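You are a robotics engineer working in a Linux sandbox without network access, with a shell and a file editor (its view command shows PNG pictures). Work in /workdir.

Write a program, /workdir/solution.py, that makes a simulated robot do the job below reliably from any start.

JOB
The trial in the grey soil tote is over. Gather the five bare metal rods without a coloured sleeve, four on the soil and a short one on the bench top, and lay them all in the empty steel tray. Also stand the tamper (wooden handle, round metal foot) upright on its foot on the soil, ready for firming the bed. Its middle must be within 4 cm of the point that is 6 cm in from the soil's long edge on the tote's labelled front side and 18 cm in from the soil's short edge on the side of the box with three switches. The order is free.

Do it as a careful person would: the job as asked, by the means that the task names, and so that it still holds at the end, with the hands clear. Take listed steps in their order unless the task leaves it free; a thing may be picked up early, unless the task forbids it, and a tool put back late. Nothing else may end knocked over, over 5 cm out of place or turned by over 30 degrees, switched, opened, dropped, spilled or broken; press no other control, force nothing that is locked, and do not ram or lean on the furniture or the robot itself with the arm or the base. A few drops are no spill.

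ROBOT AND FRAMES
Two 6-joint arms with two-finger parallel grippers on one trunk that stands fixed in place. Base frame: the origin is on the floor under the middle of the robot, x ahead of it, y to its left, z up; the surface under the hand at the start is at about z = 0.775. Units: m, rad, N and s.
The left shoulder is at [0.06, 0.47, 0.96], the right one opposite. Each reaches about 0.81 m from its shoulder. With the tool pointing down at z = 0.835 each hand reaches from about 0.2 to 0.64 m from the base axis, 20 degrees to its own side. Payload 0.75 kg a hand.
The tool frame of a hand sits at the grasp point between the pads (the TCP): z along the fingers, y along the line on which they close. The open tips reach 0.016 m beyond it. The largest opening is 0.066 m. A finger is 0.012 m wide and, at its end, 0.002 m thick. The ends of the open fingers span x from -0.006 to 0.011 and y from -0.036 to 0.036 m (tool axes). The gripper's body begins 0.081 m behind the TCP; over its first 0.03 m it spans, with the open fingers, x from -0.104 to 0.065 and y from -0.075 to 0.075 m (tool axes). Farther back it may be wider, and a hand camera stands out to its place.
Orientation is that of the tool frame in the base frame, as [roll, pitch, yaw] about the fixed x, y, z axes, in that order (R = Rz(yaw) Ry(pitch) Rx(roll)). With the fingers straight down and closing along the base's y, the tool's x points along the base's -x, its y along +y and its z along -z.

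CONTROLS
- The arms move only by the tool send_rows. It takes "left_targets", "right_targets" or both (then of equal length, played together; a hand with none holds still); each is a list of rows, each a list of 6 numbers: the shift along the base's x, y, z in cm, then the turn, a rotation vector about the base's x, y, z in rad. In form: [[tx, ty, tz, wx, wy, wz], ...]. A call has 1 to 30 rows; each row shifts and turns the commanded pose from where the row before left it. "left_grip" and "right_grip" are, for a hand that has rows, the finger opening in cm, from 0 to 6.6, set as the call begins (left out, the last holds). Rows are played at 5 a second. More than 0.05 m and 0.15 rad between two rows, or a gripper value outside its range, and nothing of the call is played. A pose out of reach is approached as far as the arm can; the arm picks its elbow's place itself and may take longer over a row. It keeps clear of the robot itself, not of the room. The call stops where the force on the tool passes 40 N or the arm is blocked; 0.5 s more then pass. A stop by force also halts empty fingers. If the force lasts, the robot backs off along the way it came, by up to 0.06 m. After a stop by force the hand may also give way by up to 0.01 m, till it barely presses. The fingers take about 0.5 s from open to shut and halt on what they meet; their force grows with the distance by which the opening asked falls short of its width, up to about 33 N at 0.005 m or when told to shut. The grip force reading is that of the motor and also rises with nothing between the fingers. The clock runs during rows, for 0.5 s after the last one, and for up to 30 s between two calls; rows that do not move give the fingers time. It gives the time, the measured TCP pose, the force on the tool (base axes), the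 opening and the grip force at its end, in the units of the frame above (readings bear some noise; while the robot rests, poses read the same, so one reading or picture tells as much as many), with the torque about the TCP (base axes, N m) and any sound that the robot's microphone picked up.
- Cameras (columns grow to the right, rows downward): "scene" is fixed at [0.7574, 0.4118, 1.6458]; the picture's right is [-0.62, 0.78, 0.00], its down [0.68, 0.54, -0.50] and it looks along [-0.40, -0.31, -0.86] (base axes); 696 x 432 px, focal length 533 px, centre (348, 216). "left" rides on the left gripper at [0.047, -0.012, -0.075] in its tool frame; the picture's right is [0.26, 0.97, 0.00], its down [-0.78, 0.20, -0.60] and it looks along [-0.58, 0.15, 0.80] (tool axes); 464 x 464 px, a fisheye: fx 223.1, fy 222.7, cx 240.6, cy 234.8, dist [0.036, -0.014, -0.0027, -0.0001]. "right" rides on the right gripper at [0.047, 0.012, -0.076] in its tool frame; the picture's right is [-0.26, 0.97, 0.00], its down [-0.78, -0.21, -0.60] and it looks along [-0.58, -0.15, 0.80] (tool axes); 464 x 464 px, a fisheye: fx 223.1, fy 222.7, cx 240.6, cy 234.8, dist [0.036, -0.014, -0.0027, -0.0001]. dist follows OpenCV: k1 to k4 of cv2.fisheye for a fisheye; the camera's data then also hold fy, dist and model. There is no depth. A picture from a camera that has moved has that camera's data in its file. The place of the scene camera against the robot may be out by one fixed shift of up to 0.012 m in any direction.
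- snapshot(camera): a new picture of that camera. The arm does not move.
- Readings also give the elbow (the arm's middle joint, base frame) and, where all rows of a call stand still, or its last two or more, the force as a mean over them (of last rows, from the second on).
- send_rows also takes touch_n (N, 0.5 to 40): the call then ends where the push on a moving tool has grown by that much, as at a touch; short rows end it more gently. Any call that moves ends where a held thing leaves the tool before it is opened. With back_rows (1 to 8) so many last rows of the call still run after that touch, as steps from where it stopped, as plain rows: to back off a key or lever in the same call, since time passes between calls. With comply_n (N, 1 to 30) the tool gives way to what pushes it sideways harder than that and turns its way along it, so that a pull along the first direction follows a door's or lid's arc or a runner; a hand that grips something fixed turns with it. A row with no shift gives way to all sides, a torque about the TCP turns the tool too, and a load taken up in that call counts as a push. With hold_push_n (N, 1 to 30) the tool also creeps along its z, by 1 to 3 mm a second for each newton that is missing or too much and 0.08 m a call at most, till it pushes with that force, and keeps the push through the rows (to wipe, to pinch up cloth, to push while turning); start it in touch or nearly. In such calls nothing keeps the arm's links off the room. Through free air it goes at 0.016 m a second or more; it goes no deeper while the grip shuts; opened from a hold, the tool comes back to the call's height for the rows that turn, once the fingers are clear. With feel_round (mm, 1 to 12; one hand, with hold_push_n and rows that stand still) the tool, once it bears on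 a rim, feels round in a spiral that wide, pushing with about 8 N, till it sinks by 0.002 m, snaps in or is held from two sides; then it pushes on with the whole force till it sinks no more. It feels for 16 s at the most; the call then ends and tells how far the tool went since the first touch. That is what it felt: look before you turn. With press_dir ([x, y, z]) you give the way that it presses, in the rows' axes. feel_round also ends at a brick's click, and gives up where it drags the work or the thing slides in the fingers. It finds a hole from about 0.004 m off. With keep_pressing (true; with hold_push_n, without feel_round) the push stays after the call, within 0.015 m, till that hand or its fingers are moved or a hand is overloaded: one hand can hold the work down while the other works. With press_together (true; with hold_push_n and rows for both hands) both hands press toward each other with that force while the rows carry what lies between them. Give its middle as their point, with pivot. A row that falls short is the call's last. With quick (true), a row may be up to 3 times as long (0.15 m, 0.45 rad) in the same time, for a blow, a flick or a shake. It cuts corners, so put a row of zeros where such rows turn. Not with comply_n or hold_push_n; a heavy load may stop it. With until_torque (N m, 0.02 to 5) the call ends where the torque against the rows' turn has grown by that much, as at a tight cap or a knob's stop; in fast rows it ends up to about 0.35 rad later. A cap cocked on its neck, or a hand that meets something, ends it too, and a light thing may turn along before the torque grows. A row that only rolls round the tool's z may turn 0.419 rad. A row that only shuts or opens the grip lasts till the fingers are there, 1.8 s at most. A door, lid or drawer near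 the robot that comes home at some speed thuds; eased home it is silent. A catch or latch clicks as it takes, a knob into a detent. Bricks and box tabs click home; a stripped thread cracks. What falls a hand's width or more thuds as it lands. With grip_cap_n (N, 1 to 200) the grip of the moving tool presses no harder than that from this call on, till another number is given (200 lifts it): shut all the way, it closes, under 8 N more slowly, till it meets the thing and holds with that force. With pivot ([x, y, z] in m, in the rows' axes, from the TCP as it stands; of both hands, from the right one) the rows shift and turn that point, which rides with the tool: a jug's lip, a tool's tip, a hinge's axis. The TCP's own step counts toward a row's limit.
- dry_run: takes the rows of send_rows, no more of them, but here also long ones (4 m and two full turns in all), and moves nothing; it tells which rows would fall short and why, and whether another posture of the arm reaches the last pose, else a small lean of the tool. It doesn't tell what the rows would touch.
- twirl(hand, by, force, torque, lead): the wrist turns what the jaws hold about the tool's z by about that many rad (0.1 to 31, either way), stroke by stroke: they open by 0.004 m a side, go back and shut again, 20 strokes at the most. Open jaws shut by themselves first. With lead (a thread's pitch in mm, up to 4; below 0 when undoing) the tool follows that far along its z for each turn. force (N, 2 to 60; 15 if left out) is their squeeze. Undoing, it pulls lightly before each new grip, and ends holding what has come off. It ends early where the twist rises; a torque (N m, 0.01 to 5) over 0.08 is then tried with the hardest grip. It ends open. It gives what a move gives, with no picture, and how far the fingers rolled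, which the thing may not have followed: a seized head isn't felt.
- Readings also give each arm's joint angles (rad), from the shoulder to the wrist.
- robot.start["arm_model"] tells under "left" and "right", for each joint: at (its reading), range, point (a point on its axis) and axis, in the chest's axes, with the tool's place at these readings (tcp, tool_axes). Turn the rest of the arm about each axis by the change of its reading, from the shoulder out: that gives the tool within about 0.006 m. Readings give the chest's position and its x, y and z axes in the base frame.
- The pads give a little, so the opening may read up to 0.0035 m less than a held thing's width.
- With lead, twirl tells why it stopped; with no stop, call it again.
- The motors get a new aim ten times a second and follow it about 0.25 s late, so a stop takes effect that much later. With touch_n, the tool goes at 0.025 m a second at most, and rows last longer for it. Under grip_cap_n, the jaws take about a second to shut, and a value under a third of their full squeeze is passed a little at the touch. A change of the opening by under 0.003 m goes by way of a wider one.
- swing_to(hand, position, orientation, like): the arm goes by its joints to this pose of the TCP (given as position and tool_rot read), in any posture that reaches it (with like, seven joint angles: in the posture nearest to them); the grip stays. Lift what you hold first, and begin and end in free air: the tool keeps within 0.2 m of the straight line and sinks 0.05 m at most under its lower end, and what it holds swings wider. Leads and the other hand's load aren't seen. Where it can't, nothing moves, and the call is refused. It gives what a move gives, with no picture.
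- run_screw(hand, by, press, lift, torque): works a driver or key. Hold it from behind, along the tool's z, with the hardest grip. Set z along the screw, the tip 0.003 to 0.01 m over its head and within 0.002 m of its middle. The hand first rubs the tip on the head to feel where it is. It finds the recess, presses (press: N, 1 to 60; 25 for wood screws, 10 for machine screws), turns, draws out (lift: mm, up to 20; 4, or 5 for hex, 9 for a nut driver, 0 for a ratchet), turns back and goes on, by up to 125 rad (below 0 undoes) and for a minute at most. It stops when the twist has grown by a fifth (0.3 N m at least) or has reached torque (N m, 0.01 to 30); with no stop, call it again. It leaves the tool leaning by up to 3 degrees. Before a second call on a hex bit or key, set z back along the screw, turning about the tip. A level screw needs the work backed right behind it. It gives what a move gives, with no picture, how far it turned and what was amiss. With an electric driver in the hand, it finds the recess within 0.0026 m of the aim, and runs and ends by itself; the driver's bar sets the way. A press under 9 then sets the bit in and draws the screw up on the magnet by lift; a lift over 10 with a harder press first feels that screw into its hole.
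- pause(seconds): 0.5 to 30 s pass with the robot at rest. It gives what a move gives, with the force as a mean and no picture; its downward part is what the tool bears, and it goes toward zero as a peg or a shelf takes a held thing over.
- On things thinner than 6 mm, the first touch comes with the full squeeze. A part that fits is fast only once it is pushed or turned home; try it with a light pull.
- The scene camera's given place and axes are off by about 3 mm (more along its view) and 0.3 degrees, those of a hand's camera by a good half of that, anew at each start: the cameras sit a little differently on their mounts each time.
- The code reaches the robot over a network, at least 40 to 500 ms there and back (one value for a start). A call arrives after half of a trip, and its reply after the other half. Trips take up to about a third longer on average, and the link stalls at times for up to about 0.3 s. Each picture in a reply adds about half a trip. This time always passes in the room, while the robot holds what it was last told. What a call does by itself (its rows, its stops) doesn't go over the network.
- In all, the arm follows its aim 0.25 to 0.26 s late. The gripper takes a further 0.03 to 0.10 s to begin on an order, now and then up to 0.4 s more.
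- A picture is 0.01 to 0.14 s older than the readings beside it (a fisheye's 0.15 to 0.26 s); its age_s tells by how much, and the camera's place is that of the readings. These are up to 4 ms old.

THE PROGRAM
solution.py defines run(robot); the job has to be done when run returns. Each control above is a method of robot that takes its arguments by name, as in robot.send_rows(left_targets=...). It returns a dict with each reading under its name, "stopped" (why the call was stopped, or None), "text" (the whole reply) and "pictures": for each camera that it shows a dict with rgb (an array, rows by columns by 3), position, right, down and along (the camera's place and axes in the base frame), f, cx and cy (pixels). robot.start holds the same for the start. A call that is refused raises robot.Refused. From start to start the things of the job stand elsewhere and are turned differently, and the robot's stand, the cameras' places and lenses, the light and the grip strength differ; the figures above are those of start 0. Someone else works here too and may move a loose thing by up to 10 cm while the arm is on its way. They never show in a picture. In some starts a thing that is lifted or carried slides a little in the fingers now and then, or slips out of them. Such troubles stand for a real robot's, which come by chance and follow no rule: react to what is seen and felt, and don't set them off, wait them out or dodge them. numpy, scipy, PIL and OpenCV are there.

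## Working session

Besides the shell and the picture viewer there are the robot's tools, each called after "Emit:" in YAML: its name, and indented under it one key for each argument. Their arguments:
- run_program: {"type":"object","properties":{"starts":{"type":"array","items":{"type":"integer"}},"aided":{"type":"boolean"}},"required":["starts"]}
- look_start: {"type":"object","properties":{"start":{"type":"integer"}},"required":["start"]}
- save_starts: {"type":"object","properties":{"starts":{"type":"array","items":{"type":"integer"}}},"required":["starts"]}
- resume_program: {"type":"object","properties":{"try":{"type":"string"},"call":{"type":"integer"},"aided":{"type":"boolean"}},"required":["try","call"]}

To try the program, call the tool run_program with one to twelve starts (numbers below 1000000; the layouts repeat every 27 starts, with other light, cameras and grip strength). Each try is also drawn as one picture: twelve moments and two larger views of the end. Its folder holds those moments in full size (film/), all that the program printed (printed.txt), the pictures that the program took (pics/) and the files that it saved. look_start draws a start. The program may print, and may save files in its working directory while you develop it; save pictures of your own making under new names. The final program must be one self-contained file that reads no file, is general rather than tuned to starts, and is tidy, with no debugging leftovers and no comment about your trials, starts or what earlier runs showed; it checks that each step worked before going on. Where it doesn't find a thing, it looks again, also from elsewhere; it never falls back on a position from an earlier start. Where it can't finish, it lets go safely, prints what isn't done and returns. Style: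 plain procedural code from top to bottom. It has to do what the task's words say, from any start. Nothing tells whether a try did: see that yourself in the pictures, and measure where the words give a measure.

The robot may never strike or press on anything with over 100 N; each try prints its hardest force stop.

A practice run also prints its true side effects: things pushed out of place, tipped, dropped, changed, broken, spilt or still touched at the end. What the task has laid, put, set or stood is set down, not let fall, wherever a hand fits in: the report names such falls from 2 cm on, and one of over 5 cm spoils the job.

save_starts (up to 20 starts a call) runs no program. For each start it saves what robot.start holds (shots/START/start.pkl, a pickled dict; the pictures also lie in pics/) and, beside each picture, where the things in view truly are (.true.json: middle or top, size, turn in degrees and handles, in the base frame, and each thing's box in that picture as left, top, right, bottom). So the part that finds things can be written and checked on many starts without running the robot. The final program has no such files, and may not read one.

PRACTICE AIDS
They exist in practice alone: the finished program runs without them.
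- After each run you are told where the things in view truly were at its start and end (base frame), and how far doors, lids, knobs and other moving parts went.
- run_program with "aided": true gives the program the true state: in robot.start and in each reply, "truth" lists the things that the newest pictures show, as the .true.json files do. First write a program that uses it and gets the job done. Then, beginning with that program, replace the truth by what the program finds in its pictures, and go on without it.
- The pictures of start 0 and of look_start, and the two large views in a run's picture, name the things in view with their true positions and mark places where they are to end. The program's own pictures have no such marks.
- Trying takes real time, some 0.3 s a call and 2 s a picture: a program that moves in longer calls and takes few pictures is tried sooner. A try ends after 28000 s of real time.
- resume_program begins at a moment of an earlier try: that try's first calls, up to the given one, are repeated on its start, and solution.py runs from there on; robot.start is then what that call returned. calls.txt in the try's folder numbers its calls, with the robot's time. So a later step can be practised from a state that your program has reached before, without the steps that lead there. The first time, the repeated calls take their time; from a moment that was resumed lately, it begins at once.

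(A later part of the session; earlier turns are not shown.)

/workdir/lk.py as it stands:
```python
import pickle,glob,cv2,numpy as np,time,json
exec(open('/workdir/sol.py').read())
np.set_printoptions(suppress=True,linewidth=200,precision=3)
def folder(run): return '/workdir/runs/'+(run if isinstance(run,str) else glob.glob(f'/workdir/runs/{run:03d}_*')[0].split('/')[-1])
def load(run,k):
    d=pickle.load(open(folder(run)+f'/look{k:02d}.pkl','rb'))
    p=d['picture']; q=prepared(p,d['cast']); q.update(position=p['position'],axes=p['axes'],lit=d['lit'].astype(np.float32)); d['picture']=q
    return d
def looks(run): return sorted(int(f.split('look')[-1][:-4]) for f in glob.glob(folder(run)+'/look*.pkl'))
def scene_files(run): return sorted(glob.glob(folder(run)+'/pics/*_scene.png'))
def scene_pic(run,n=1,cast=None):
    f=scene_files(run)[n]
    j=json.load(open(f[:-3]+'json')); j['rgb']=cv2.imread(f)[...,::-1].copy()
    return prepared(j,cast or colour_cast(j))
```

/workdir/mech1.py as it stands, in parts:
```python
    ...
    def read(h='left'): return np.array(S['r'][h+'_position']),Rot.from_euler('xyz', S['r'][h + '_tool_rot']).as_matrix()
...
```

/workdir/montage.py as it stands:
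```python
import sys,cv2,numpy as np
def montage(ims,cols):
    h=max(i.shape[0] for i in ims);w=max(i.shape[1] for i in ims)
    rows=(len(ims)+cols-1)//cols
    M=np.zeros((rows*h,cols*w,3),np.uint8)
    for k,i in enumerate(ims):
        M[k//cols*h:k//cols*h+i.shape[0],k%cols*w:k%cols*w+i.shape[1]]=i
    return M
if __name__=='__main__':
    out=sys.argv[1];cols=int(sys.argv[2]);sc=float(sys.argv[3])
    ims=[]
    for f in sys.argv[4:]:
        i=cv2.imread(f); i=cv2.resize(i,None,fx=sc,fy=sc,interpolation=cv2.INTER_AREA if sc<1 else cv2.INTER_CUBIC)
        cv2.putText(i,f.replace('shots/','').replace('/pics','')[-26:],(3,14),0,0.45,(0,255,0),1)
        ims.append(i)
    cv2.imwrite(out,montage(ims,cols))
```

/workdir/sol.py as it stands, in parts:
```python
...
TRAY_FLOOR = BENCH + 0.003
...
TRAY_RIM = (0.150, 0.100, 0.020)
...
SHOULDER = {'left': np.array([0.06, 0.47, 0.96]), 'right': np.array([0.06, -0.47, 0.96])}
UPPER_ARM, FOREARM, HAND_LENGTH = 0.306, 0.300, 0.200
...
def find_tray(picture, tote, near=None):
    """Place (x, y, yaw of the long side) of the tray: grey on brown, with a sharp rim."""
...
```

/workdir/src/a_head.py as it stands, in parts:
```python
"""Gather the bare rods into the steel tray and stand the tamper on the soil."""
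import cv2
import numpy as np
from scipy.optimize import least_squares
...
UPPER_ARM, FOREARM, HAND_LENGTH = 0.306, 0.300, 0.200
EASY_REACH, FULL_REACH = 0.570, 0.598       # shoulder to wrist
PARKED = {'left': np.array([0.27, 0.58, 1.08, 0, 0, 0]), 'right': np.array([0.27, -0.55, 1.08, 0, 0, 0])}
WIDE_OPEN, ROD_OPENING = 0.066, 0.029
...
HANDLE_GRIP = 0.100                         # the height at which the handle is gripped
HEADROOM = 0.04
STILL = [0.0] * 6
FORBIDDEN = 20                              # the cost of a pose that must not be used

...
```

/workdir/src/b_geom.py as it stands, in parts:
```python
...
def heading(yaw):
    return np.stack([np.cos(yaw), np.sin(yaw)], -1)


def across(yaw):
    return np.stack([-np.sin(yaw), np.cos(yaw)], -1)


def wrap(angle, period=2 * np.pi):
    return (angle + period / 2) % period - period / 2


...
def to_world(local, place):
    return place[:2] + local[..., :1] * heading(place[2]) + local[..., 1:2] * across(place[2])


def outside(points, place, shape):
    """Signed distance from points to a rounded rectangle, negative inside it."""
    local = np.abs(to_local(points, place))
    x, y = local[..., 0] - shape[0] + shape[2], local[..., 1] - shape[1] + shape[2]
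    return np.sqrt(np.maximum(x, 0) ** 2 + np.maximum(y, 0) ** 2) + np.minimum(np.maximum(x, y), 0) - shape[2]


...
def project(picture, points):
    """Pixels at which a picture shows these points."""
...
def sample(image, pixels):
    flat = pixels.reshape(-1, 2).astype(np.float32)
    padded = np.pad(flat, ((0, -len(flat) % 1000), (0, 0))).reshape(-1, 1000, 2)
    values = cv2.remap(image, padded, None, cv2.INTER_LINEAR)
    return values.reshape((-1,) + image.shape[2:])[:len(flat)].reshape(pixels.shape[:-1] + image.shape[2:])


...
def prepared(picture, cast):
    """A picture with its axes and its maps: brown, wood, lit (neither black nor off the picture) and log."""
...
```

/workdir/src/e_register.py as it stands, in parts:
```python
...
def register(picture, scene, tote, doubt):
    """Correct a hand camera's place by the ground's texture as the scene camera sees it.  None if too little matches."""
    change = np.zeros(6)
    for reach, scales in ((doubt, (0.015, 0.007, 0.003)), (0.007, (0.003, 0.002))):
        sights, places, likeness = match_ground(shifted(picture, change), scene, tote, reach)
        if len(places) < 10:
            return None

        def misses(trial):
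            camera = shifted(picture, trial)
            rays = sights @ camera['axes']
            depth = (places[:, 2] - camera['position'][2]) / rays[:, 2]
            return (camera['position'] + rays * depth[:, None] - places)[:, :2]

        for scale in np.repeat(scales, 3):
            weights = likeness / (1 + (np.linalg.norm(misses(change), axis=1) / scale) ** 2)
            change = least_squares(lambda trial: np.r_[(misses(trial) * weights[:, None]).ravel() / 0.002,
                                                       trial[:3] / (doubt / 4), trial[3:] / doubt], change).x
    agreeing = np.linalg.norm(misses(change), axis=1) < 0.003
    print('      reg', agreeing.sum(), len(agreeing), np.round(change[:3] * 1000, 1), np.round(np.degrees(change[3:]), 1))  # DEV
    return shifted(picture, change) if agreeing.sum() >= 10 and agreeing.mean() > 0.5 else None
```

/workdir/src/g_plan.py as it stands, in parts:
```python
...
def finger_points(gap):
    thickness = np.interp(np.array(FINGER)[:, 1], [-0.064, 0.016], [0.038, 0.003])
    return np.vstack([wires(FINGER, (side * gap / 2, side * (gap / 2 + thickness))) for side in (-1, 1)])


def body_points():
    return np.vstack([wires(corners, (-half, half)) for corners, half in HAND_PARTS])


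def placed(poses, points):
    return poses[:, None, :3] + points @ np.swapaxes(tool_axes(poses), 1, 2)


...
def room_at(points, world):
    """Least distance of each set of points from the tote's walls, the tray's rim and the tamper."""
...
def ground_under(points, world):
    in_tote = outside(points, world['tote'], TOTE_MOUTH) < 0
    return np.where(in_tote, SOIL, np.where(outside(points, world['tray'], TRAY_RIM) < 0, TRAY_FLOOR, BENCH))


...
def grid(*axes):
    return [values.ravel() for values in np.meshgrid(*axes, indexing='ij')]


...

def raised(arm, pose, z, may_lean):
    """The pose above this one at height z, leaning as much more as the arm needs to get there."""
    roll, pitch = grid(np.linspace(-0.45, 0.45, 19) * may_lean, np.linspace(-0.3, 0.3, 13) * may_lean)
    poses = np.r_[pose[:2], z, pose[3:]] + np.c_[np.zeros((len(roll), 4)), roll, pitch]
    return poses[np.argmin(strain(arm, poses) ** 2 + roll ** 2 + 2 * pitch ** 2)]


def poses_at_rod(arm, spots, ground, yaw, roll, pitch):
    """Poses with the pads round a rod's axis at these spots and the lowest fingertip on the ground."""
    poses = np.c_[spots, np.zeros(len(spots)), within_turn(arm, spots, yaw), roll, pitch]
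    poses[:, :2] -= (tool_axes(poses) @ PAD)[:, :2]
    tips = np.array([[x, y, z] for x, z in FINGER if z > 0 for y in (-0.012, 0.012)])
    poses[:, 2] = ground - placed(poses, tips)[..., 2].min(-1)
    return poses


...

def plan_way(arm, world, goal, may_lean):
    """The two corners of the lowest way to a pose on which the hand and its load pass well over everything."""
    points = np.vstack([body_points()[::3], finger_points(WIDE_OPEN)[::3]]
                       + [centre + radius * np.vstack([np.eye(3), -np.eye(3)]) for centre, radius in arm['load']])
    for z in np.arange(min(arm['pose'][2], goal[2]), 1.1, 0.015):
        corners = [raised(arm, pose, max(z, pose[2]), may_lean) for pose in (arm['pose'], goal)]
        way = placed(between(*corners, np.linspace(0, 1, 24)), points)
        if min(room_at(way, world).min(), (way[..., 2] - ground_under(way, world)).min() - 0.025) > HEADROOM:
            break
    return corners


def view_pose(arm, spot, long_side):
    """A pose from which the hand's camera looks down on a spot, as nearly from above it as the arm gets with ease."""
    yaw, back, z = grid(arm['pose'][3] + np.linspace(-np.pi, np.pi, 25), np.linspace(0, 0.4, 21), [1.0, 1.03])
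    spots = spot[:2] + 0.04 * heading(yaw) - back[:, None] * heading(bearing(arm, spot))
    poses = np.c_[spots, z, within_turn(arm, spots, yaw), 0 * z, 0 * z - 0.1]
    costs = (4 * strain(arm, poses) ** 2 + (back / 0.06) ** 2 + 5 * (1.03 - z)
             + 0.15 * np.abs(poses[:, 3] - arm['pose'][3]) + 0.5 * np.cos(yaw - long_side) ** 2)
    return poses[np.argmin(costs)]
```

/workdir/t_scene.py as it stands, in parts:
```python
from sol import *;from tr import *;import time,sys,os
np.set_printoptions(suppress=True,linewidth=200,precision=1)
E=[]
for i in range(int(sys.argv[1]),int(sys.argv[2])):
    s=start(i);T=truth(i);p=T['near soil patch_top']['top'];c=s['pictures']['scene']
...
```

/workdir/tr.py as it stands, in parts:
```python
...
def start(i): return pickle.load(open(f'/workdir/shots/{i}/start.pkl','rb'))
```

```bash
cd /workdir; f(){ grep -v "^      reg\|sleeved" runs/011_start$1/printed.txt | cut -c1-112; }; echo == 6; f 6 | grep -B14 -A4 "stopped" | head -24; echo == 9; f 9 | grep -B7 -A3 "stopped"; echo == 12; f 12 | grep -B7 -A3 "stopped";  echo == 11; f 11 | grep -B7 -A2 "stopped"; echo == 13; f 13 | sed -n 246,258p
```

```text
== 6
  258.2 l n6 [657.5 253.1 989. ] [-20.    0.2  34.7] L0.554 F [-2  0 -9] g65.4   
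  260.8 l n5 [ 663.   252.2 1061.7] [-20.1   0.2  38.3] L0.576 F [ -7   3 -10] g65.4   
  265.0 l n16 [442.4 -15.5 913.6] [  0.8 -12.9  22.9] L0.563 F [ 4 -6  6] g65.4   
  266.6 l n3 [448.4 -17.5 887. ] [  0.4 -12.5  19.4] L0.569 F [-17  25  -3] g65.4   
      look17 off [-1.3 10.2  0.5] twist [-0.2  2.3  3. ] 
   again ['(441 -17 179 L118 w15 s0.98 yy g0.775)']
   grasp [ 0.439 -0.016  0.795 -0.013 -0.09   0.35 ] 0.21 (441 -17 179 L118 w15 s0.99 yy g0.775)
  270.3 l n4 [441.4 -16.4 839.4] [-0.9 -5.3 19.9] L0.572 F [-16  26   1] g29.3   
  272.0 l n3 [440.8 -17.7 824.2] [-0.8 -5.6 20.4] L0.569 F [ 3 -6  5] g29.3   
  273.5 l n2 [439.1 -15.4 817.4] [-0.6 -5.2 20.4] L0.567 F [ 5 -6  4] g29.3   
  275.3 l n4 [438.3 -15.2 795.9] [-0.5 -4.9 19.9] L0.567 F [-10  13  10] g29.9   
  276.8 l n2 [438.5 -15.8 795.9] [-0.8 -4.8 20.1] L0.567 F [-20  28  16] g31.1   
  278.3 l n2 [439.  -17.2 795.9] [-0.7 -5.3 20.2] L0.567 F [-8  6 21] g31.9   
   down [-0.3 -0.9  1.1  0.2 -2.1  2.8] [4.2 0.9]
  279.5 l n2 [439.6 -17.8 796.1] [-1.  -5.3 20.2] L0.568 F [-8 13  0] g26.4  stopped in row 1 (left hand): the f
          TRUE short metal rod [445. -21. 785. -90.  90.]
  281.5 l n5 [437.3 -14.1 836. ] [-0.7 -3.6 19.3] L0.573 F [-2  3 -9] g26.6   
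          TRUE short metal rod [445.  -7. 785. -91.  90.]
   lay [ 0.477  0.23   0.797 -1.743  0.     0.353] 0.92
== 9
   grasp [ 0.395 -0.01   0.794  0.009 -0.09   0.25 ] 0.13 (392 -11 -179 L120 w14 s0.95 yy g0.775)
  238.2 l n4 [397.7 -11.6 842. ] [ 0.4 -6.  14.5] L0.567 F [ 2 -2  6] g29.2   
  239.4 l n3 [394.1  -9.7 817.2] [ 0.5 -5.1 14.5] L0.564 F [ 2 -2  5] g29.2   
  240.9 l n4 [394.1 -10.1 797.3] [ 0.4 -5.2 14.6] L0.562 F [-2  3 12] g29.6   
  241.9 l n2 [394.7 -11.4 797.3] [ 0.5 -5.3 14.4] L0.564 F [-17  25  16] g30.2   
  242.9 l n2 [394.9 -11.6 797.3] [ 0.5 -5.3 14.4] L0.564 F [-18  26  21] g30.3   
   down [-0.2 -1.3  3.1  0.2 -2.3  1.7] [0.2 1.3]
  243.8 l n2 [396.4 -12.4 796.6] [ 0.5 -5.6 14.6] L0.564 F [-1  1  0] g14.5  stopped in row 1 (left hand): the f
  245.7 l n6 [394.5  -8.5 834.8] [ 0.9 -3.4 13.5] L0.571 F [ 1 -2 -9] g14.5   
          TRUE short metal rod [393. -15. 824. -90.  89.]
   lay [0.396 0.145 0.796 0.256 0.    0.255] 0.85
== 12
   grasp [ 0.389 -0.065  0.796 -0.005 -0.18   0.4  ] 0.36 (387 -67 180 L120 w14 s0.97 yy g0.775)
  244.3 l n4 [388.9 -65.4 840.9] [ -0.4 -10.2  23. ] L0.570 F [-8 14  2] g29.0   
  245.6 l n3 [388.6 -65.6 823.5] [ -0.4 -10.3  22.9] L0.568 F [ 2 -6  4] g29.0   
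  247.3 l n5 [388.6 -65.2 798.2] [ -0.5 -10.4  23.3] L0.566 F [-3  5 11] g29.7   
  248.4 l n2 [388.6 -65.4 798.2] [ -0.4 -10.5  23.1] L0.566 F [-6  5 17] g29.7   
  249.5 l n2 [388.7 -65.6 798.2] [ -0.3 -10.6  23.1] L0.566 F [-14  21  21] g30.3   
   down [ 0.  -0.3  2.4 -0.4 -4.6  3.8] [-0.1  0.4]
  250.4 l n2 [389.9 -65.7 797. ] [  0.1 -10.8  23.2] L0.566 F [ 3 -6  0] g14.5  stopped in row 1 (left hand): th
  252.3 l n6 [388.1 -61.2 834.7] [ 0.1 -8.6 22.2] L0.572 F [-2  3 -9] g14.5   
          TRUE short metal rod [393. -64. 823. -90.  89.]
   lay [ 0.374  0.099  0.799  0.047 -0.15   0.405] 0.95
== 11
  304.5 l n2 [ 386.4 -153.6  867.2] [-63.3   0.1  36.8] L0.574 F [-3  7  2] g65.9   
  305.6 l n2 [ 387.2 -155.   870.3] [-63.4   0.1  37.1] L0.575 F [  8 -17   1] g65.9   
  307.1 l n2 [ 387.3 -155.   870.4] [-63.1  -0.1  37.1] L0.575 F [-4  6  0] g25.4   
  308.8 l n5 [ 385.9 -152.4  898.6] [-62.8  -0.   34.4] L0.584 F [ -1   1 -12] g25.4   
          TRUE soil tamper [ 389. -127.  872.   -1.    2.]
  311.3 l n10 [ 390.6 -154.4 1076.3] [-63.3   9.7  43.9] L0.605 F [-6 14 -4] g25.0   
          TRUE soil tamper [ 396. -129. 1047.   -2.   12.]
  312.8 l n3 [ 386.7 -154.7 1015. ] [-63.3  10.3  38.5] L0.600 F [  8 -16   5] g25.0  stopped in row 3 (left han
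          TRUE soil tamper [ 391. -127.  987.   -2.    9.]
  314.1 l n3 [ 386.6 -155.  1020.7] [-63.2  10.4  38.8] L0.601 F [  0   1 -11] g25.0   
--
  366.5 l n13 [394.1 -80.1 887.9] [  2.3 -17.5  17. ] L0.574 F [-14  27  -3] g66.0   
      look25 off [-5.3 -0.5  1.9] twist [-0.6  4.5  0.7] 
   again ['(389 -82 179 L120 w13 s0.89 yy g0.775)']
   grasp [ 0.39  -0.08   0.796 -0.014 -0.18   0.4  ] 0.37 (389 -82 179 L120 w13 s0.95 yy g0.775)
  369.1 l n4 [391.5 -81.6 843.8] [ -0.8 -11.   23.2] L0.572 F [-3  8  4] g28.9   
  370.4 l n3 [389.3 -80.9 820.1] [ -1.1 -10.2  23. ] L0.571 F [ 2 -3  6] g28.9   
  371.9 l n4 [388.6 -80.1 800.4] [ -0.8 -10.3  23. ] L0.569 F [-8 15 10] g29.4   
  373.1 l n2 [389.  -82.5 800.8] [ -1.  -10.5  23.1] L0.570 F [-8 16  0] g32.7  stopped in row 2 (left hand): th
   down [-1.4 -2.5  4.9 -3.6 -3.2  3.3] [1.3 2.5]
  374.4 l n2 [389.4 -82.3 801. ] [ -1.1 -10.4  23.2] L0.570 F [0 1 0] g14.5   
== 13
   again ['(390 -77 -180 L120 w13 s0.93 yy g0.775)']
   grasp [ 0.383 -0.076  0.793 -3.138  0.18  -0.3  ] 0.39 (390 -77 -180 L120 w13 s0.96 yy g0.775)
  299.1 l n43 [384.2 -77.9 849.5] [-133.6   18.7   -3.7] L0.571 F [-15  25   0] g28.6   
  302.4 l n43 [382.6 -77.2 838.9] [-179.1    8.2  -16. ] L0.580 F [-12  23   0] g28.6   
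  303.7 l n3 [380.3 -75.6 809.5] [-180.3    9.5  -16.7] L0.570 F [ 10 -17   1] g28.6   
  304.8 l n2 [380.9 -75.5 808.5] [-179.6    9.8  -16.7] L0.569 F [ 13 -24  -2] g28.6   
  305.9 l n2 [382.1 -74.8 811.9] [-179.5   10.   -16.9] L0.568 F [ 16 -28  -5] g28.6   
  307.4 l n4 [385.6 -78.5 810.5] [-180.2   11.6  -18.2] L0.566 F [  7 -12   3] g28.6   
  308.9 l n4 [384.9 -76.9 798.7] [-180.1   11.3  -17.9] L0.566 F [ 3 -5  7] g28.7   
  310.1 l n2 [385.2 -76.9 798.7] [-179.8   10.8  -17.6] L0.568 F [-13  24  10] g28.6   
   down [ 2.5 -1.1  5.4  0.4  8.  -7. ] [-2.6  1.2]
  312.0 l n6 [379.6 -73.2 836. ] [-179.2   10.9  -15.8] L0.567 F [ 10 -20  -6] g28.6   
  313.5 l n4 [384.8 -76.4 868.8] [-179.7   13.1  -17.1] L0.568 F [-4  5 -9] g28.6   
```

```bash
cd /workdir; cat runs/011_start3/pics/$(ls runs/011_start3/pics | grep left.json | sed -n 3p); echo; cat > t_err.py <<'E'
from lk import *
import os,re
def unit(v): return v/np.linalg.norm(v)
res={'tool':[], 'wrist':[]}
for run in sorted(os.listdir('runs')):
    if run[:3] not in ('010','011'): continue
    files=sorted(glob.glob(f'runs/{run}/pics/*_left.json'))
    files=[f for f in files if not f.split('/')[-1].startswith('00'+'0') ]
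    ks=looks(run)
    files=files[-len(ks):]
    data=[]
    for k,f in zip(ks,files):
        d=pickle.load(open(f'runs/{run}/look{k:02d}.pkl','rb')); p=d['picture']
        if not d['ok']: continue
        cam_read=np.array([p['right'],p['down'],p['along']],float)
        j=json.load(open(f))
        assert np.allclose(j['right'],p['right'],atol=2e-3),(run,k)
        T=p['hand_axes']; Rr=cam_read.T@p['axes']@T   # read axes
        eye=p['eye_in_hand']; pr=np.array(j['position'])-Rr@eye; pt=p['position']-T@eye
        w=pr-0.2*Rr[:,2]; tw=w-SHOULDER['left']; L=np.linalg.norm(tw)
        dip=np.arccos((L*L+FOREARM**2-UPPER_ARM**2)/(2*L*FOREARM))-np.arcsin(tw[2]/L); b=np.arctan2(tw[1],tw[0])
        fa=np.array([np.cos(dip)*np.cos(b),np.cos(dip)*np.sin(b),-np.sin(dip)])
        A=np.c_[fa,unit(np.cross(fa,Rr[:,2])),Rr[:,2]]
        data.append(dict(Rr=Rr,T=T,pr=pr,pt=pt,A=A,b=b))
    for a,c in zip(data,data[1:]):
        Tp=c['Rr']@a['Rr'].T@a['T']; pp=c['pr']+a['pt']-a['pr']
        res['tool'].append(np.r_[1000*(pp-c['pt']),np.degrees(Rotation.from_matrix(Tp@c['T'].T).as_rotvec())])
        wv=np.linalg.solve(a['A'],Rotation.from_matrix(a['T']@a['Rr'].T).as_rotvec())
        sh=(a['pt']-0.2*a['T'][:,2])-(a['pr']-0.2*a['Rr'][:,2])
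        Tp=Rotation.from_rotvec(c['A']@wv).as_matrix()@c['Rr']
        sh=Rotation.from_euler('z',c['b']-a['b']).apply(sh)
        pp=c['pr']-0.2*c['Rr'][:,2]+sh+0.2*Tp[:,2]
        res['wrist'].append(np.r_[1000*(pp-c['pt']),np.degrees(Rotation.from_matrix(Tp@c['T'].T).as_rotvec())])
for k,v in res.items():
    v=np.array(v); print(k,len(v),'rms',np.sqrt((v**2).mean(0)),'max',np.abs(v).max(0))
E
python3 t_err.py
```

```text
{"position": [0.5932, 0.2917, 1.0048], "right": [-0.2735, 0.9247, -0.2648], "down": [0.4395, 0.365, 0.8208], "along": [0.8556, 0.1081, -0.5062], "f": 223.1, "cx": 240.6, "cy": 234.8, "fy": 222.7, "dist": [0.036, -0.014, -0.0027, -0.0001], "model": "fisheye", "age_s": 0.205}
tool 291 rms [3.291 3.62  4.082 1.558 1.303 0.903] max [12.51  14.096 13.203  5.992  4.137  3.131]
wrist 291 rms [3.758 4.651 2.881 1.114 0.751 0.449] max [15.877 17.75  11.675  7.103  4.762  1.882]
```

```bash
cd /workdir; cat > t_traydata.py <<'E'
from lk import *
import os
out=[]
for run in sorted(os.listdir('runs')):
    if run[:3] < '010': continue
    for k in looks(run):
        d=pickle.load(open(f'runs/{run}/look{k:02d}.pkl','rb'))
        if not d['ok'] or d['pose'][2]<0.955 or abs(d['pose'][5]+0.1)>0.12 or d['world']['tray'] is None: continue
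        if np.linalg.norm(d['pose'][:2]-d['world']['tray'][:2])>0.15: continue
        d=load(run,k); w=d['world']
        tray,q=find_tray(d['picture'],w['tote'],w['tray'])
        T=d['truth']; off=tray[:2]-T['steel tray'][:2]/1000
        rods=[np.r_[v[:2]/1000+off,np.radians(v[3]+90),v[2]/1000] for n,v in T.items() if 'metal rod' in n and v[2]<830 and outside(v[:2]/1000+off,tray,TRAY_RIM)<0]
        out.append(dict(run=run,k=k,tray=tray,q=q,rods=rods,loaded=bool(d['load'])))
pickle.dump(out,open('v/traydata.pkl','wb')); print(len(out))
E
python3 t_traydata.py; cat > t_trayview.py <<'E'
from lk import *
from montage import montage
D=pickle.load(open('v/traydata.pkl','rb'))
def tray_img(p,tray,step=0.001):
    xs,ys=np.arange(-0.165,0.165,step),np.arange(-0.115,0.115,step)
    loc=np.stack(np.meshgrid(xs,ys,indexing='xy'),-1)
    pts=np.concatenate([to_world(loc,tray),np.full(loc.shape[:2]+(1,),TRAY_FLOOR+0.011)],-1)
    return sample(p['rgb'],project(p,pts))[...,::-1].copy()
if __name__=='__main__':
    seen=set(); ims=[]
    for e in D[::-1]:
        if e['run'] in seen or len(e['rods'])<3: continue
        seen.add(e['run']); im=tray_img(load(e['run'],e['k'])['picture'],e['tray'])
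        cv2.putText(im,e['run'][4:]+' %d'%e['k'],(3,12),0,0.4,(0,255,0),1); ims.append(im)
    cv2.imwrite('v/trays.png',montage(ims,4))
E
python3 t_trayview.py
```

```text
136
```

View /workdir/v/trays.png

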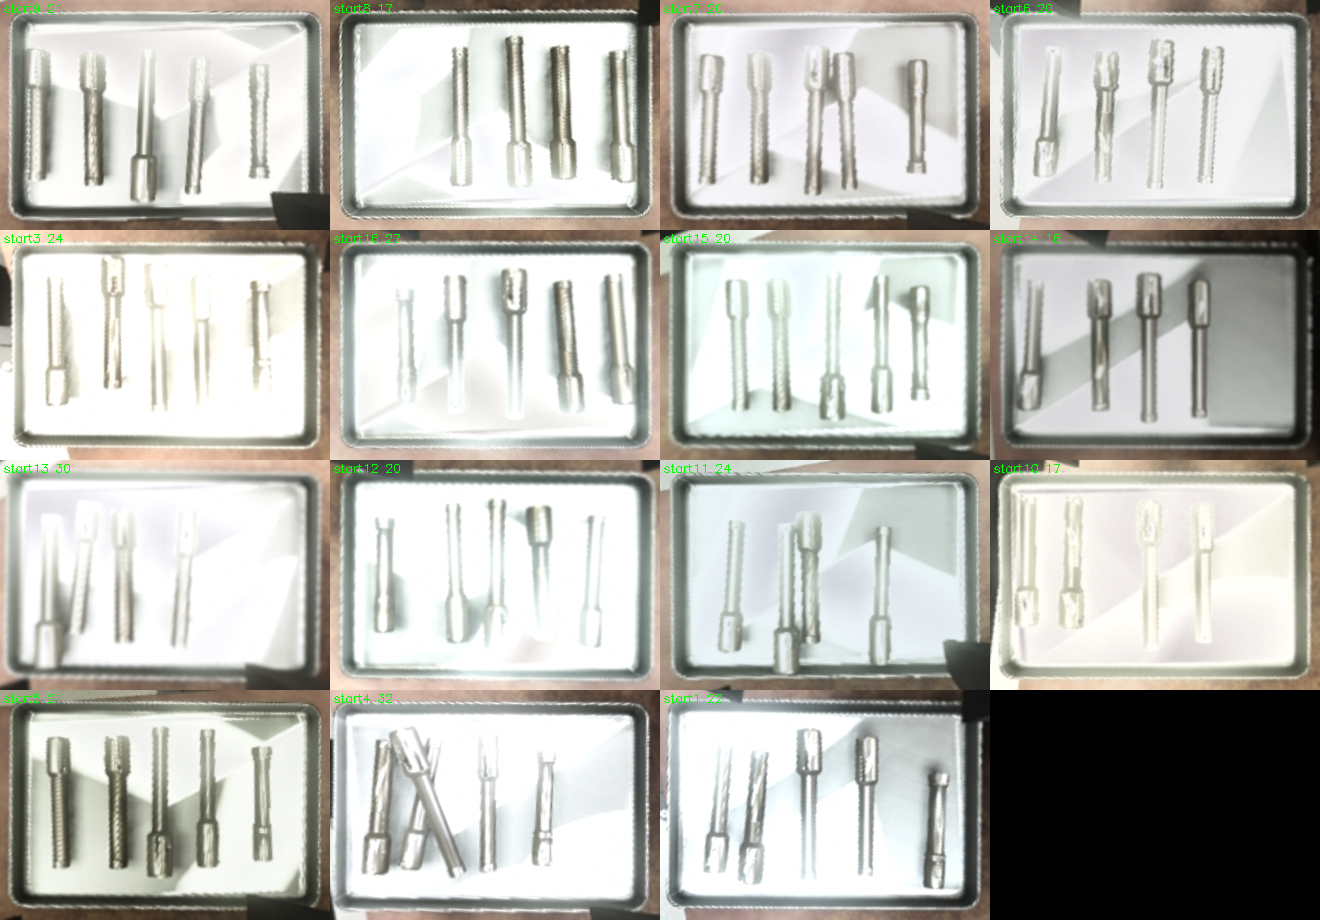

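```bash
cd /workdir; cat > t3.py <<'E'
from t_trayview import *
seen=set(); ims=[]
for e in D[::-1]:
    if e['run'] in seen or len(e['rods'])<3: continue
    seen.add(e['run']); im=tray_img(scene_pic(e['run'],-1),e['tray'])
    cv2.putText(im,e['run'][4:]+' %d'%e['k'],(3,12),0,0.4,(0,255,0),1); ims.append(im)
cv2.imwrite('v/trays2.png',montage(ims,4))
E
python3 t3.py
```

```text
(no output)
```

View /workdir/v/trays2.png

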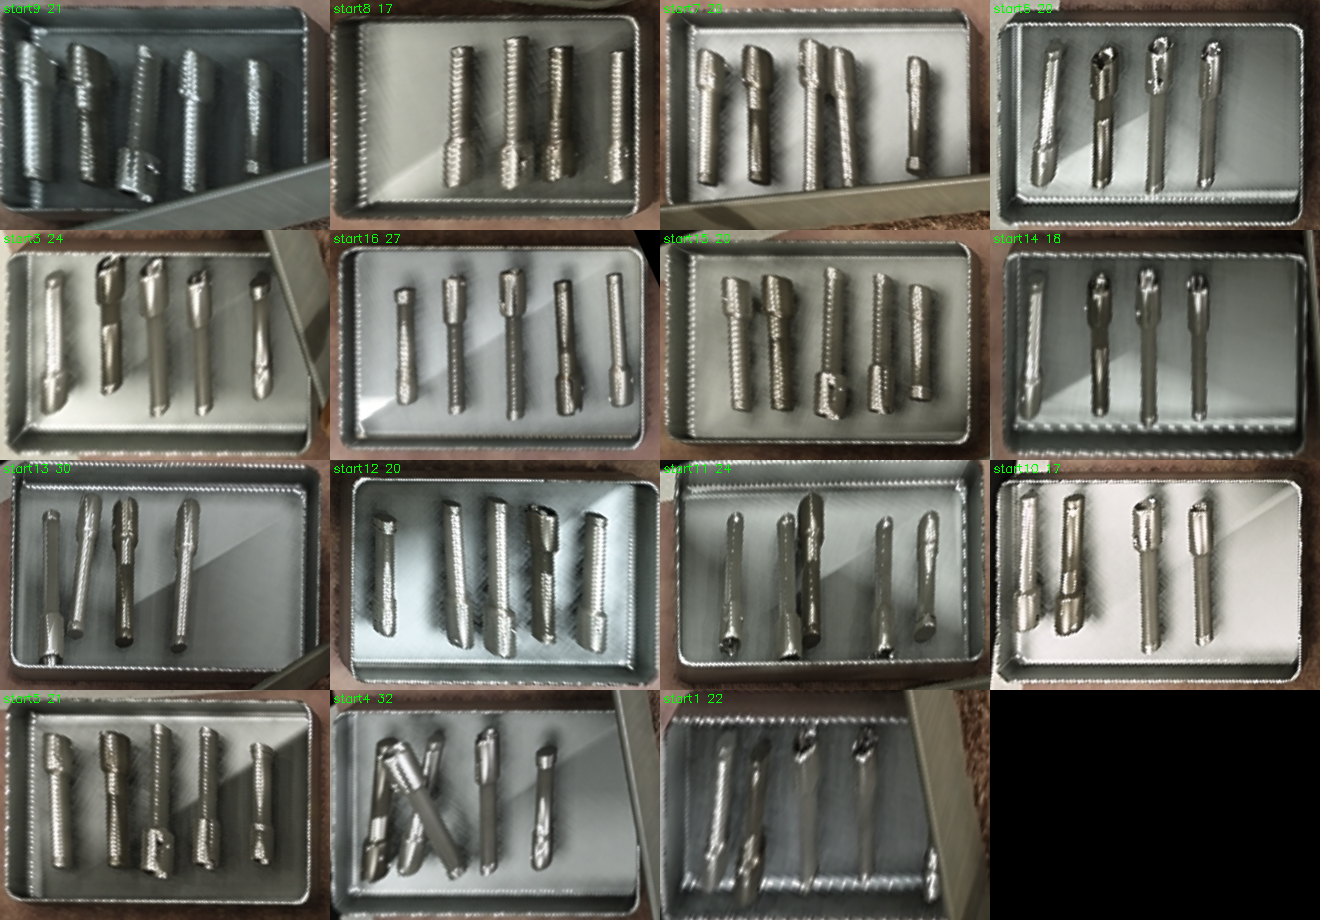

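```bash
cd /workdir; cp -r src exp/src_run011; cat > src/f_arm.py <<'E'


# ---------------------------------------------------------------- the arms

def tool_axes(poses):
    return Rotation.from_euler('ZXY', poses[..., 3:] * [1, 1, -1]).as_matrix() * [-1, 1, -1]


def bearing(arm, points):
    offset = points[..., :2] - SHOULDER[arm['side']][:2]
    return np.arctan2(offset[..., 1], offset[..., 0])


def within_turn(arm, points, yaw):
    """The same yaw, counted the way that the wrist can turn to it."""
    return bearing(arm, points) + wrap(yaw - bearing(arm, points))


def posture(arm, poses):
    """For true poses: the distance from shoulder to wrist, and the wrist's three joint angles."""
    axes = tool_axes(poses)
    wrist = poses[..., :3] - HAND_LENGTH * axes[..., 2] - arm['wrist_offset']
    to_wrist = wrist - SHOULDER[arm['side']]
    reach = np.linalg.norm(to_wrist, axis=-1)
    at_wrist = np.arccos(np.clip((reach ** 2 + FOREARM ** 2 - UPPER_ARM ** 2) / (2 * reach * FOREARM), -1, 1))
    dip = at_wrist - np.arcsin(to_wrist[..., 2] / reach)
    forearm = Rotation.from_euler('yz', np.stack([dip, bearing(arm, wrist)], -1)).as_matrix()
    hand = np.swapaxes(forearm, -1, -2) @ axes
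    return (reach, np.arctan2(hand[..., 1, 2], -hand[..., 2, 2]), np.arccos(np.clip(hand[..., 0, 2], -1, 1)),
            np.arctan2(hand[..., 0, 1], -hand[..., 0, 0]))


def strain(arm, poses):
    """How awkward poses are for the arm: 0 when easy, over 1 when not to be relied on."""
    reach, swivel, bend, spin = posture(arm, poses)
    limits = [(reach - EASY_REACH) / (FULL_REACH - EASY_REACH), (0.3 - reach) / 0.06, (np.abs(swivel) - 1.6) / 0.6,
              (0.55 - bend) / 0.25, (bend - 1.95) / 0.15, (np.abs(spin) - 2.6) / 0.3]
    return np.clip(np.maximum.reduce(limits), 0, None)


def take_readings(arm, reply):
    """Note a reply's readings, and the hand's true pose by the shift and the wrist's slack that were last seen."""
    side = arm['side']
    position = np.array(reply[side + '_position'], float)
    read_axes = Rotation.from_euler('xyz', reply[side + '_tool_rot']).as_matrix()
    forearm = unit(position - HAND_LENGTH * read_axes[:, 2] - reply[side + '_elbow'])
    hinges = np.c_[forearm, unit(np.cross(forearm, read_axes[:, 2])), read_axes[:, 2]]
    axes = Rotation.from_rotvec(hinges @ arm['slack']).as_matrix() @ read_axes
    yaw, roll, pitch = Rotation.from_matrix(axes * [-1, 1, -1]).as_euler('ZXY') * [1, 1, -1]
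    arm.update(read_position=position, read_axes=read_axes, hinges=hinges,
               pose=np.r_[position + arm['offset'], within_turn(arm, position, yaw), roll, pitch],
               wrist_offset=arm['offset'] - HAND_LENGTH * (axes - read_axes)[:, 2],
               gap=reply[side + '_finger_gap'], bearing_force=reply[side + '_contact_force'][2])


def between(start, goal, shares):
    """Poses on the way from one pose to another.  The hand's lean changes evenly in the room, whatever its yaw does."""
    poses = start + shares[:, None] * (goal - start)
    ends = tool_axes(np.array([start, goal]))[..., 2]
    pointing = ends[0] + shares[:, None] * (ends[1] - ends[0])
    poses[:, 4] = np.arctan2((pointing[:, :2] * across(poses[:, 3])).sum(-1), -pointing[:, 2])
    poses[:, 5] = np.arcsin((unit(pointing)[:, :2] * heading(poses[:, 3])).sum(-1))
    return poses


def steps_of(poses):
    """The shifts and turns from each pose to the next."""
    axes = tool_axes(poses)
    return np.diff(poses[:, :3], axis=0), Rotation.from_matrix(axes[1:] @ np.swapaxes(axes[:-1], 1, 2)).as_rotvec()


def rows_through(poses, pace):
    """Rows that lead through these poses at about pace metres a row, easing in and out."""
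    path = np.vstack([poses[:1]] + [between(a, b, np.linspace(0.05, 1, 20)) for a, b in zip(poses, poses[1:])])
    shifts, turns = [np.linalg.norm(steps, axis=1) for steps in steps_of(path)]
    effort = np.r_[0, np.cumsum(np.maximum(shifts / pace, turns / min(0.12, 5 * pace)) + 1e-9)]
    share = np.linspace(0, 1, int(effort[-1]) + 2)
    moments = effort[-1] * (0.7 * share + 0.15 * (1 - np.cos(np.pi * share)))
    shifts, turns = steps_of(np.array([np.interp(moments, effort, column) for column in path.T]).T)
    return np.c_[100 * shifts, turns].tolist()


def play(robot, arm, rows, grip=None, **options):
    """Send rows.  Tells whether they all ran, with the load still in the hand."""
    if grip is not None:
        options[arm['side'] + '_grip'] = 100 * float(np.clip(grip, 0, WIDE_OPEN))
    for first in range(0, len(rows), 30):
        reply = robot.send_rows(**{arm['side'] + '_targets': rows[first:first + 30]}, **options)
        take_readings(arm, reply)
        dev_move(arm, reply, rows, options)  # DEV
        if arm['load'] and (arm['gap'] < 0.006 or 'left the tool' in str(reply['stopped'])):
            print('The load slipped out of the fingers.')
            arm.update(load=[], slipped=True)
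            return False
        if reply['stopped']:
            return False
    return True


def glide(robot, arm, goals, pace=0.03, grip=None):
    """Move from where the hand is through these poses.  Tells whether it ran to the end."""
    return play(robot, arm, rows_through(np.array([arm['pose'], *goals]), pace) + [STILL], grip)


def set_fingers(robot, arm, gap):
    return play(robot, arm, [STILL] * 2, gap)


def settle(robot, arm, goal, level, height):
    """Move to a pose and make up for what the soft joints leave undone.  Tells whether the hand got there."""
    stops = 0
    for _ in range(5):
        miss = goal - arm['pose']
        if np.linalg.norm(miss[:2]) < level and abs(miss[2]) < height and np.abs(miss[3:]).max() < 0.03 + 4 * level:
            return True
        stops += not glide(robot, arm, [goal], 0.018)
        if stops > 1 or arm['slipped']:
            return False
    miss = goal - arm['pose']
    return np.linalg.norm(miss[:2]) < level + 0.004 and abs(miss[2]) < height + 0.01


def travel(robot, arm, world, goal, grip=None, may_lean=1.0):
    """Go over everything to a pose in free air, making sure of the height first.  Tells whether the hand got there."""
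    pace = 0.025 if arm['load'] else 0.035
    for _ in range(3):
        way = plan_way(arm, world, goal, may_lean)
        done, going = 0, True
        for stop in (0, np.argmax(way[:, 2] > way[:, 2].max() - 0.01)):
            if going and stop >= done and way[stop, 2] > arm['pose'][2] + 0.01:
                going = glide(robot, arm, way[done:stop + 1], pace) and settle(robot, arm, way[stop], 0.02, 0.015)
                done = stop + 1
        if going and glide(robot, arm, [*way[done:], goal], pace, grip) and settle(robot, arm, goal, 0.012, 0.015):
            return True
        if arm['slipped']:
            break
    return False


def sink(robot, arm, goal):
    """Go down to a pose, or till the fingertips bear on something.  Gives how far above the pose the hand stays."""
    for _ in range(3):
        before = arm['pose'][2]
        ran = glide(robot, arm, [goal], 0.01)
        if not ran or arm['pose'][2] < goal[2] + 0.004 or arm['bearing_force'] > 9 or before - arm['pose'][2] < 0.002:
            break
    return arm['pose'][2] - goal[2]


def touch_down(robot, arm, z):
    """Let the hand sink gently till it bears on something, at about height z if nothing is in the way."""
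    for _ in range(3):
        before = arm['pose'][2]
        count = int(np.clip((before - z) / 0.003, 0, 20)) + 6
        if not play(robot, arm, [STILL] * count, hold_push_n=6, press_dir=[0, 0, -1]):
            return False
        if arm['pose'][2] < z + 0.002 or before - arm['pose'][2] < 0.002:
            break
    return True


def hand_picture(robot, arm, world):
    """Look through the hand's camera and learn from the picture where the hand truly is."""
    time.sleep(PICTURE_AGE)
    reply = robot.snapshot(camera=arm['side'])
    take_readings(arm, reply)
    picture = prepared(reply['pictures'][arm['side']], arm['cast'])
    eye, hand_axes = (picture['position'] - arm['read_position']) @ arm['read_axes'], tool_axes(arm['pose'])
    picture.update(position=arm['pose'][:3] + hand_axes @ eye, axes=picture['axes'] @ arm['read_axes'] @ hand_axes.T,
                   hand_axes=hand_axes, eye_in_hand=eye, gap=arm['gap'], located=False)
    for centre, radius in arm['load']:
        pixel = project(picture, arm['pose'][:3] + hand_axes @ centre)
        size = 1.15 * picture['f'] * np.arcsin(min((radius + 0.003) / np.linalg.norm(centre - eye), 1))
        cv2.circle(picture['lit'], tuple(int(value) for value in pixel), int(size), 0, -1)
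    found = register(picture, world['scene'], world['tote'], 0.025 if arm['located'] else 0.06)
    if found is not None:
        picture = dict(found, located=True)
        turn = Rotation.from_matrix(picture['hand_axes'] @ arm['read_axes'].T).as_rotvec()
        arm.update(offset=picture['position'] - picture['hand_axes'] @ eye - arm['read_position'],
                   slack=np.linalg.solve(arm['hinges'], turn), located=True)
        take_readings(arm, reply)
    dev_look(arm, picture, world, found is not None)  # DEV
    return picture
E
python3 - <<'E'
import re
p='/workdir/src/a_head.py'; s=open(p).read()
s=s.replace('import cv2\n','import time\n\nimport cv2\n')
s=s.replace("HEADROOM = 0.04\n","HEADROOM = 0.04\nPICTURE_AGE = 0.26                          # s by which a hand camera's picture may lag\n")
s=s.replace("EASY_REACH, FULL_REACH = 0.570, 0.598","EASY_REACH, FULL_REACH = 0.565, 0.596")
open(p,'w').write(s)
p='/workdir/src/b_geom.py'; s=open(p).read()
s=s.replace('''def wrap(angle''','''def unit(vectors):
    return vectors / np.linalg.norm(vectors, axis=-1, keepdims=True)


def wrap(angle''')
open(p,'w').write(s)
p='/workdir/src/g_plan.py'; s=open(p).read()
a=s.index('def raised('); b=s.index('def poses_at_rod')
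s=s[:a]+'''def raised(arm, pose, z, may_lean):
    """The pose above this one at height z, leaning as much more as the arm needs to get there."""
    roll, pitch = grid(np.linspace(-0.45, 0.45, 19) * may_lean, np.linspace(-0.4, 0.4, 17) * may_lean)
    poses = np.r_[pose[:2], z, pose[3:]] + np.c_[np.zeros((len(roll), 4)), roll, pitch]
    return poses[np.argmin(strain(arm, poses) ** 2 + roll ** 2 + 1.5 * pitch ** 2)]


'''+s[b:]
a=s.index('def plan_way('); b=s.index('def view_pose')
s=s[:a]+'''def plan_way(arm, world, goal, may_lean):
    """Poses along the lowest way to a goal on which the hand and its load pass well over everything."""
    points = np.vstack([body_points()[::3], finger_points(WIDE_OPEN)[::3]]
                       + [centre + radius * np.vstack([np.eye(3), -np.eye(3)]) for centre, radius in arm['load']])
    length = np.linalg.norm((goal - arm['pose'])[:2]) + 0.1 * np.linalg.norm((goal - arm['pose'])[3:])
    shares = np.linspace(0, 1, 2 + int(length / 0.035))
    line = between(arm['pose'], goal, shares)
    slopes = np.maximum(length * (np.abs(shares[:, None] - shares) - shares[1]), 0)
    way = line
    for _ in range(12):
        way = np.array([raised(arm, pose, z, may_lean) for pose, z in zip(line, way[:, 2])])
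        hand = placed(way, points)
        room = np.minimum(room_at(hand, world), (hand[..., 2] - ground_under(hand, world)).min(-1) - 0.01)
        if room.min() > HEADROOM - 0.004:
            break
        wanted = np.where(room < HEADROOM, way[:, 2] + np.minimum(HEADROOM + 0.004 - room, 0.04), 0)
        way[:, 2] = np.maximum(way[:, 2], (wanted - slopes).max(axis=1))
    return way


'''+s[b:]
open(p,'w').write(s)
E
cat > src/x_dev.py <<'E'


DEV = dict(truth={}, count=0)  # DEV
def log(*words):  # DEV
    with open('log.txt', 'a') as file: print(*words, file=file)  # DEV
def dev_start(robot):  # DEV
    np.set_printoptions(suppress=True, linewidth=250)  # DEV
    if 'left' not in (robot.start.get('pictures') or {}) or 'right' not in robot.start['pictures']:  # DEV
        robot.start['pictures'] = {side: robot.snapshot(camera=side)['pictures'][side] for side in ('left', 'right')}  # DEV
    dev_truth(robot.start)  # DEV
def dev_truth(reply):  # DEV
    for t in reply.get('truth') or []:  # DEV
        if 'centre' in t and 'yaw' in t and 'tilt' in t and 'sleeved' not in t['name']:  # DEV
            now = np.r_[np.array(t['centre']) * 1000, t['yaw'], t['tilt']]  # DEV
            if t['name'] not in DEV['truth'] or np.abs(now - DEV['truth'][t['name']]).max() > 2.5:  # DEV
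                DEV['truth'][t['name']] = now  # DEV
                log('          TRUE', t['name'], now)  # DEV
def dev_rod(r):  # DEV
    return '(%.0f %.0f %.0f L%.0f w%.0f s%.2f %s g%.3f)' % (r['place'][0] * 1000, r['place'][1] * 1000, np.degrees(wrap(r['place'][2])), r['length'] * 1000, r.get('width', 0) * 1000, r.get('strength', 0), ''.join('yn'[not e] for e in r.get('ends_seen', [])), r.get('ground', 0))  # DEV
def dev_tamper(t):  # DEV
    return None if t is None else '(%s %s)' % (np.round(t['foot'] * 1000), np.round(t['axis'], 2))  # DEV
def dev_move(arm, reply, rows, options):  # DEV
    p = arm['pose']  # DEV
    log('  %5.1f %s n%d' % (reply['time'], arm['side'][0], len(rows)), np.round(p[:3] * 1000).astype(int), np.round(np.degrees(p[3:])).astype(int), 'L%.3f' % posture(arm, p)[0], 'F', np.round(reply[arm['side'] + '_contact_force']).astype(int), 'g%.1f' % (arm['gap'] * 1000), 'HP' if 'hold_push_n' in options else '', ('STOP ' + reply['stopped'][11:70]) if reply['stopped'] else '', [l for l in reply['text'].split('\n') if l and not l.startswith(('left', 'right', 'time', 'chest', 'stop'))] or '')  # DEV
    dev_truth(reply)  # DEV
def dev_look(arm, picture, world, ok):  # DEV
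    import pickle  # DEV
    DEV['count'] += 1  # DEV
    log('      look%d' % DEV['count'], 'off', np.round(arm['offset'] * 1000, 1), 'slack', np.round(np.degrees(arm['slack']), 1), DEV.get('reg'), '' if ok else 'NOT LOCATED')  # DEV
    keep = {k: v for k, v in picture.items() if k not in ('brown', 'wood', 'log', 'lit')}  # DEV
    pickle.dump(dict(picture=keep, lit=picture['lit'] > 0.5, cast=arm['cast'], load=arm['load'], pose=arm['pose'], ok=ok, truth=dict(DEV['truth']), world={k: v for k, v in world.items() if k != 'scene'}), open('look%02d.pkl' % DEV['count'], 'wb'))  # DEV
E
python3 - <<'E'
p='/workdir/src/e_register.py'; s=open(p).read()
import re
s=re.sub(r"    print\('      reg'.*\n","    DEV['reg'] = (int(agreeing.sum()), len(agreeing))  # DEV\n",s)
s=s.replace("        if len(places) < 10:\n","        DEV['reg'] = len(places)  # DEV\n        if len(places) < 10:\n")
open(p,'w').write(s)
E
cat t_plan.py | head -40
```

```text
import importlib,sys,time
import numpy as np
from tr import *
exec(open('sol.py').read())
np.set_printoptions(suppress=True,linewidth=200,precision=3)
for i in map(int,sys.argv[1:]):
    T=truth(i)
    b=np.array(T['bottom metal rod']['centre'])
    tote=np.array([b[0]+0.114,b[1]-0.013,0])
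    arm=dict(side='left',offset=np.zeros(3),twist=np.eye(3),load=[])
    world=dict(tote=tote,tray=np.r_[T['steel tray']['centre'][:2],np.radians(T['steel tray']['yaw'])],tamper=dict(foot=np.r_[T['soil tamper']['centre'][:2],BENCH],axis=UP),in_tray=[])
    print('start',i)
    for n,L in (('top',.128),('thick',.129),('long',.146),('bottom',.136),('tamper',0),('short',.112)):
        t0=time.time()
        if n=='tamper':
            goal=np.r_[tote[:2]+[-.135,.115],SOIL]
            g,c=plan_tamper_grasp(arm,world,goal); world['tamper']=None
            s,c2=plan_standing(arm,world,goal,g[5]); world['tamper']=dict(foot=goal,axis=UP)
            print('  tamper',g,'%.2f L%.3f'%(c,posture(arm,g)[0]),'|',s,'%.2f L%.3f'%(c2,posture(arm,s)[0])); continue
        t=T[n+' metal rod']
        rod=dict(place=np.r_[t['centre'][:2],np.radians(t['yaw']+90)],length=L,ground=SOIL if n!='short' else BENCH)
        g,c=plan_rod_grasp(arm,world,rod)
        held=dict(length=L,pitch=g[5],shift=(g[:2]+(tool_axes(g)@PAD)[:2]-rod['place'][:2])@heading(g[3]))
        l,c2=plan_lay(arm,world,held)
        m=l[:2]+(tool_axes(l)@PAD)[:2]-held['shift']*heading(l[3])
        world['in_tray'].append(dict(place=np.r_[m,l[3]],length=L))
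        print('  %-6s'%n,g,'%.2f L%.3f spin%.2f cr%.2f'%(c,posture(arm,g)[0],posture(arm,g)[3],crowding(g[None],world,.029)[0]),'|',l[3:],to_local(m,world['tray']),'%.2f ease %.1f cr%.2f st%.2f'%(c2,abs(g[5])-abs(l[5]),crowding(l[None],world,.029)[0],strain(arm,l)),'%.1fs'%(time.time()-t0))
```

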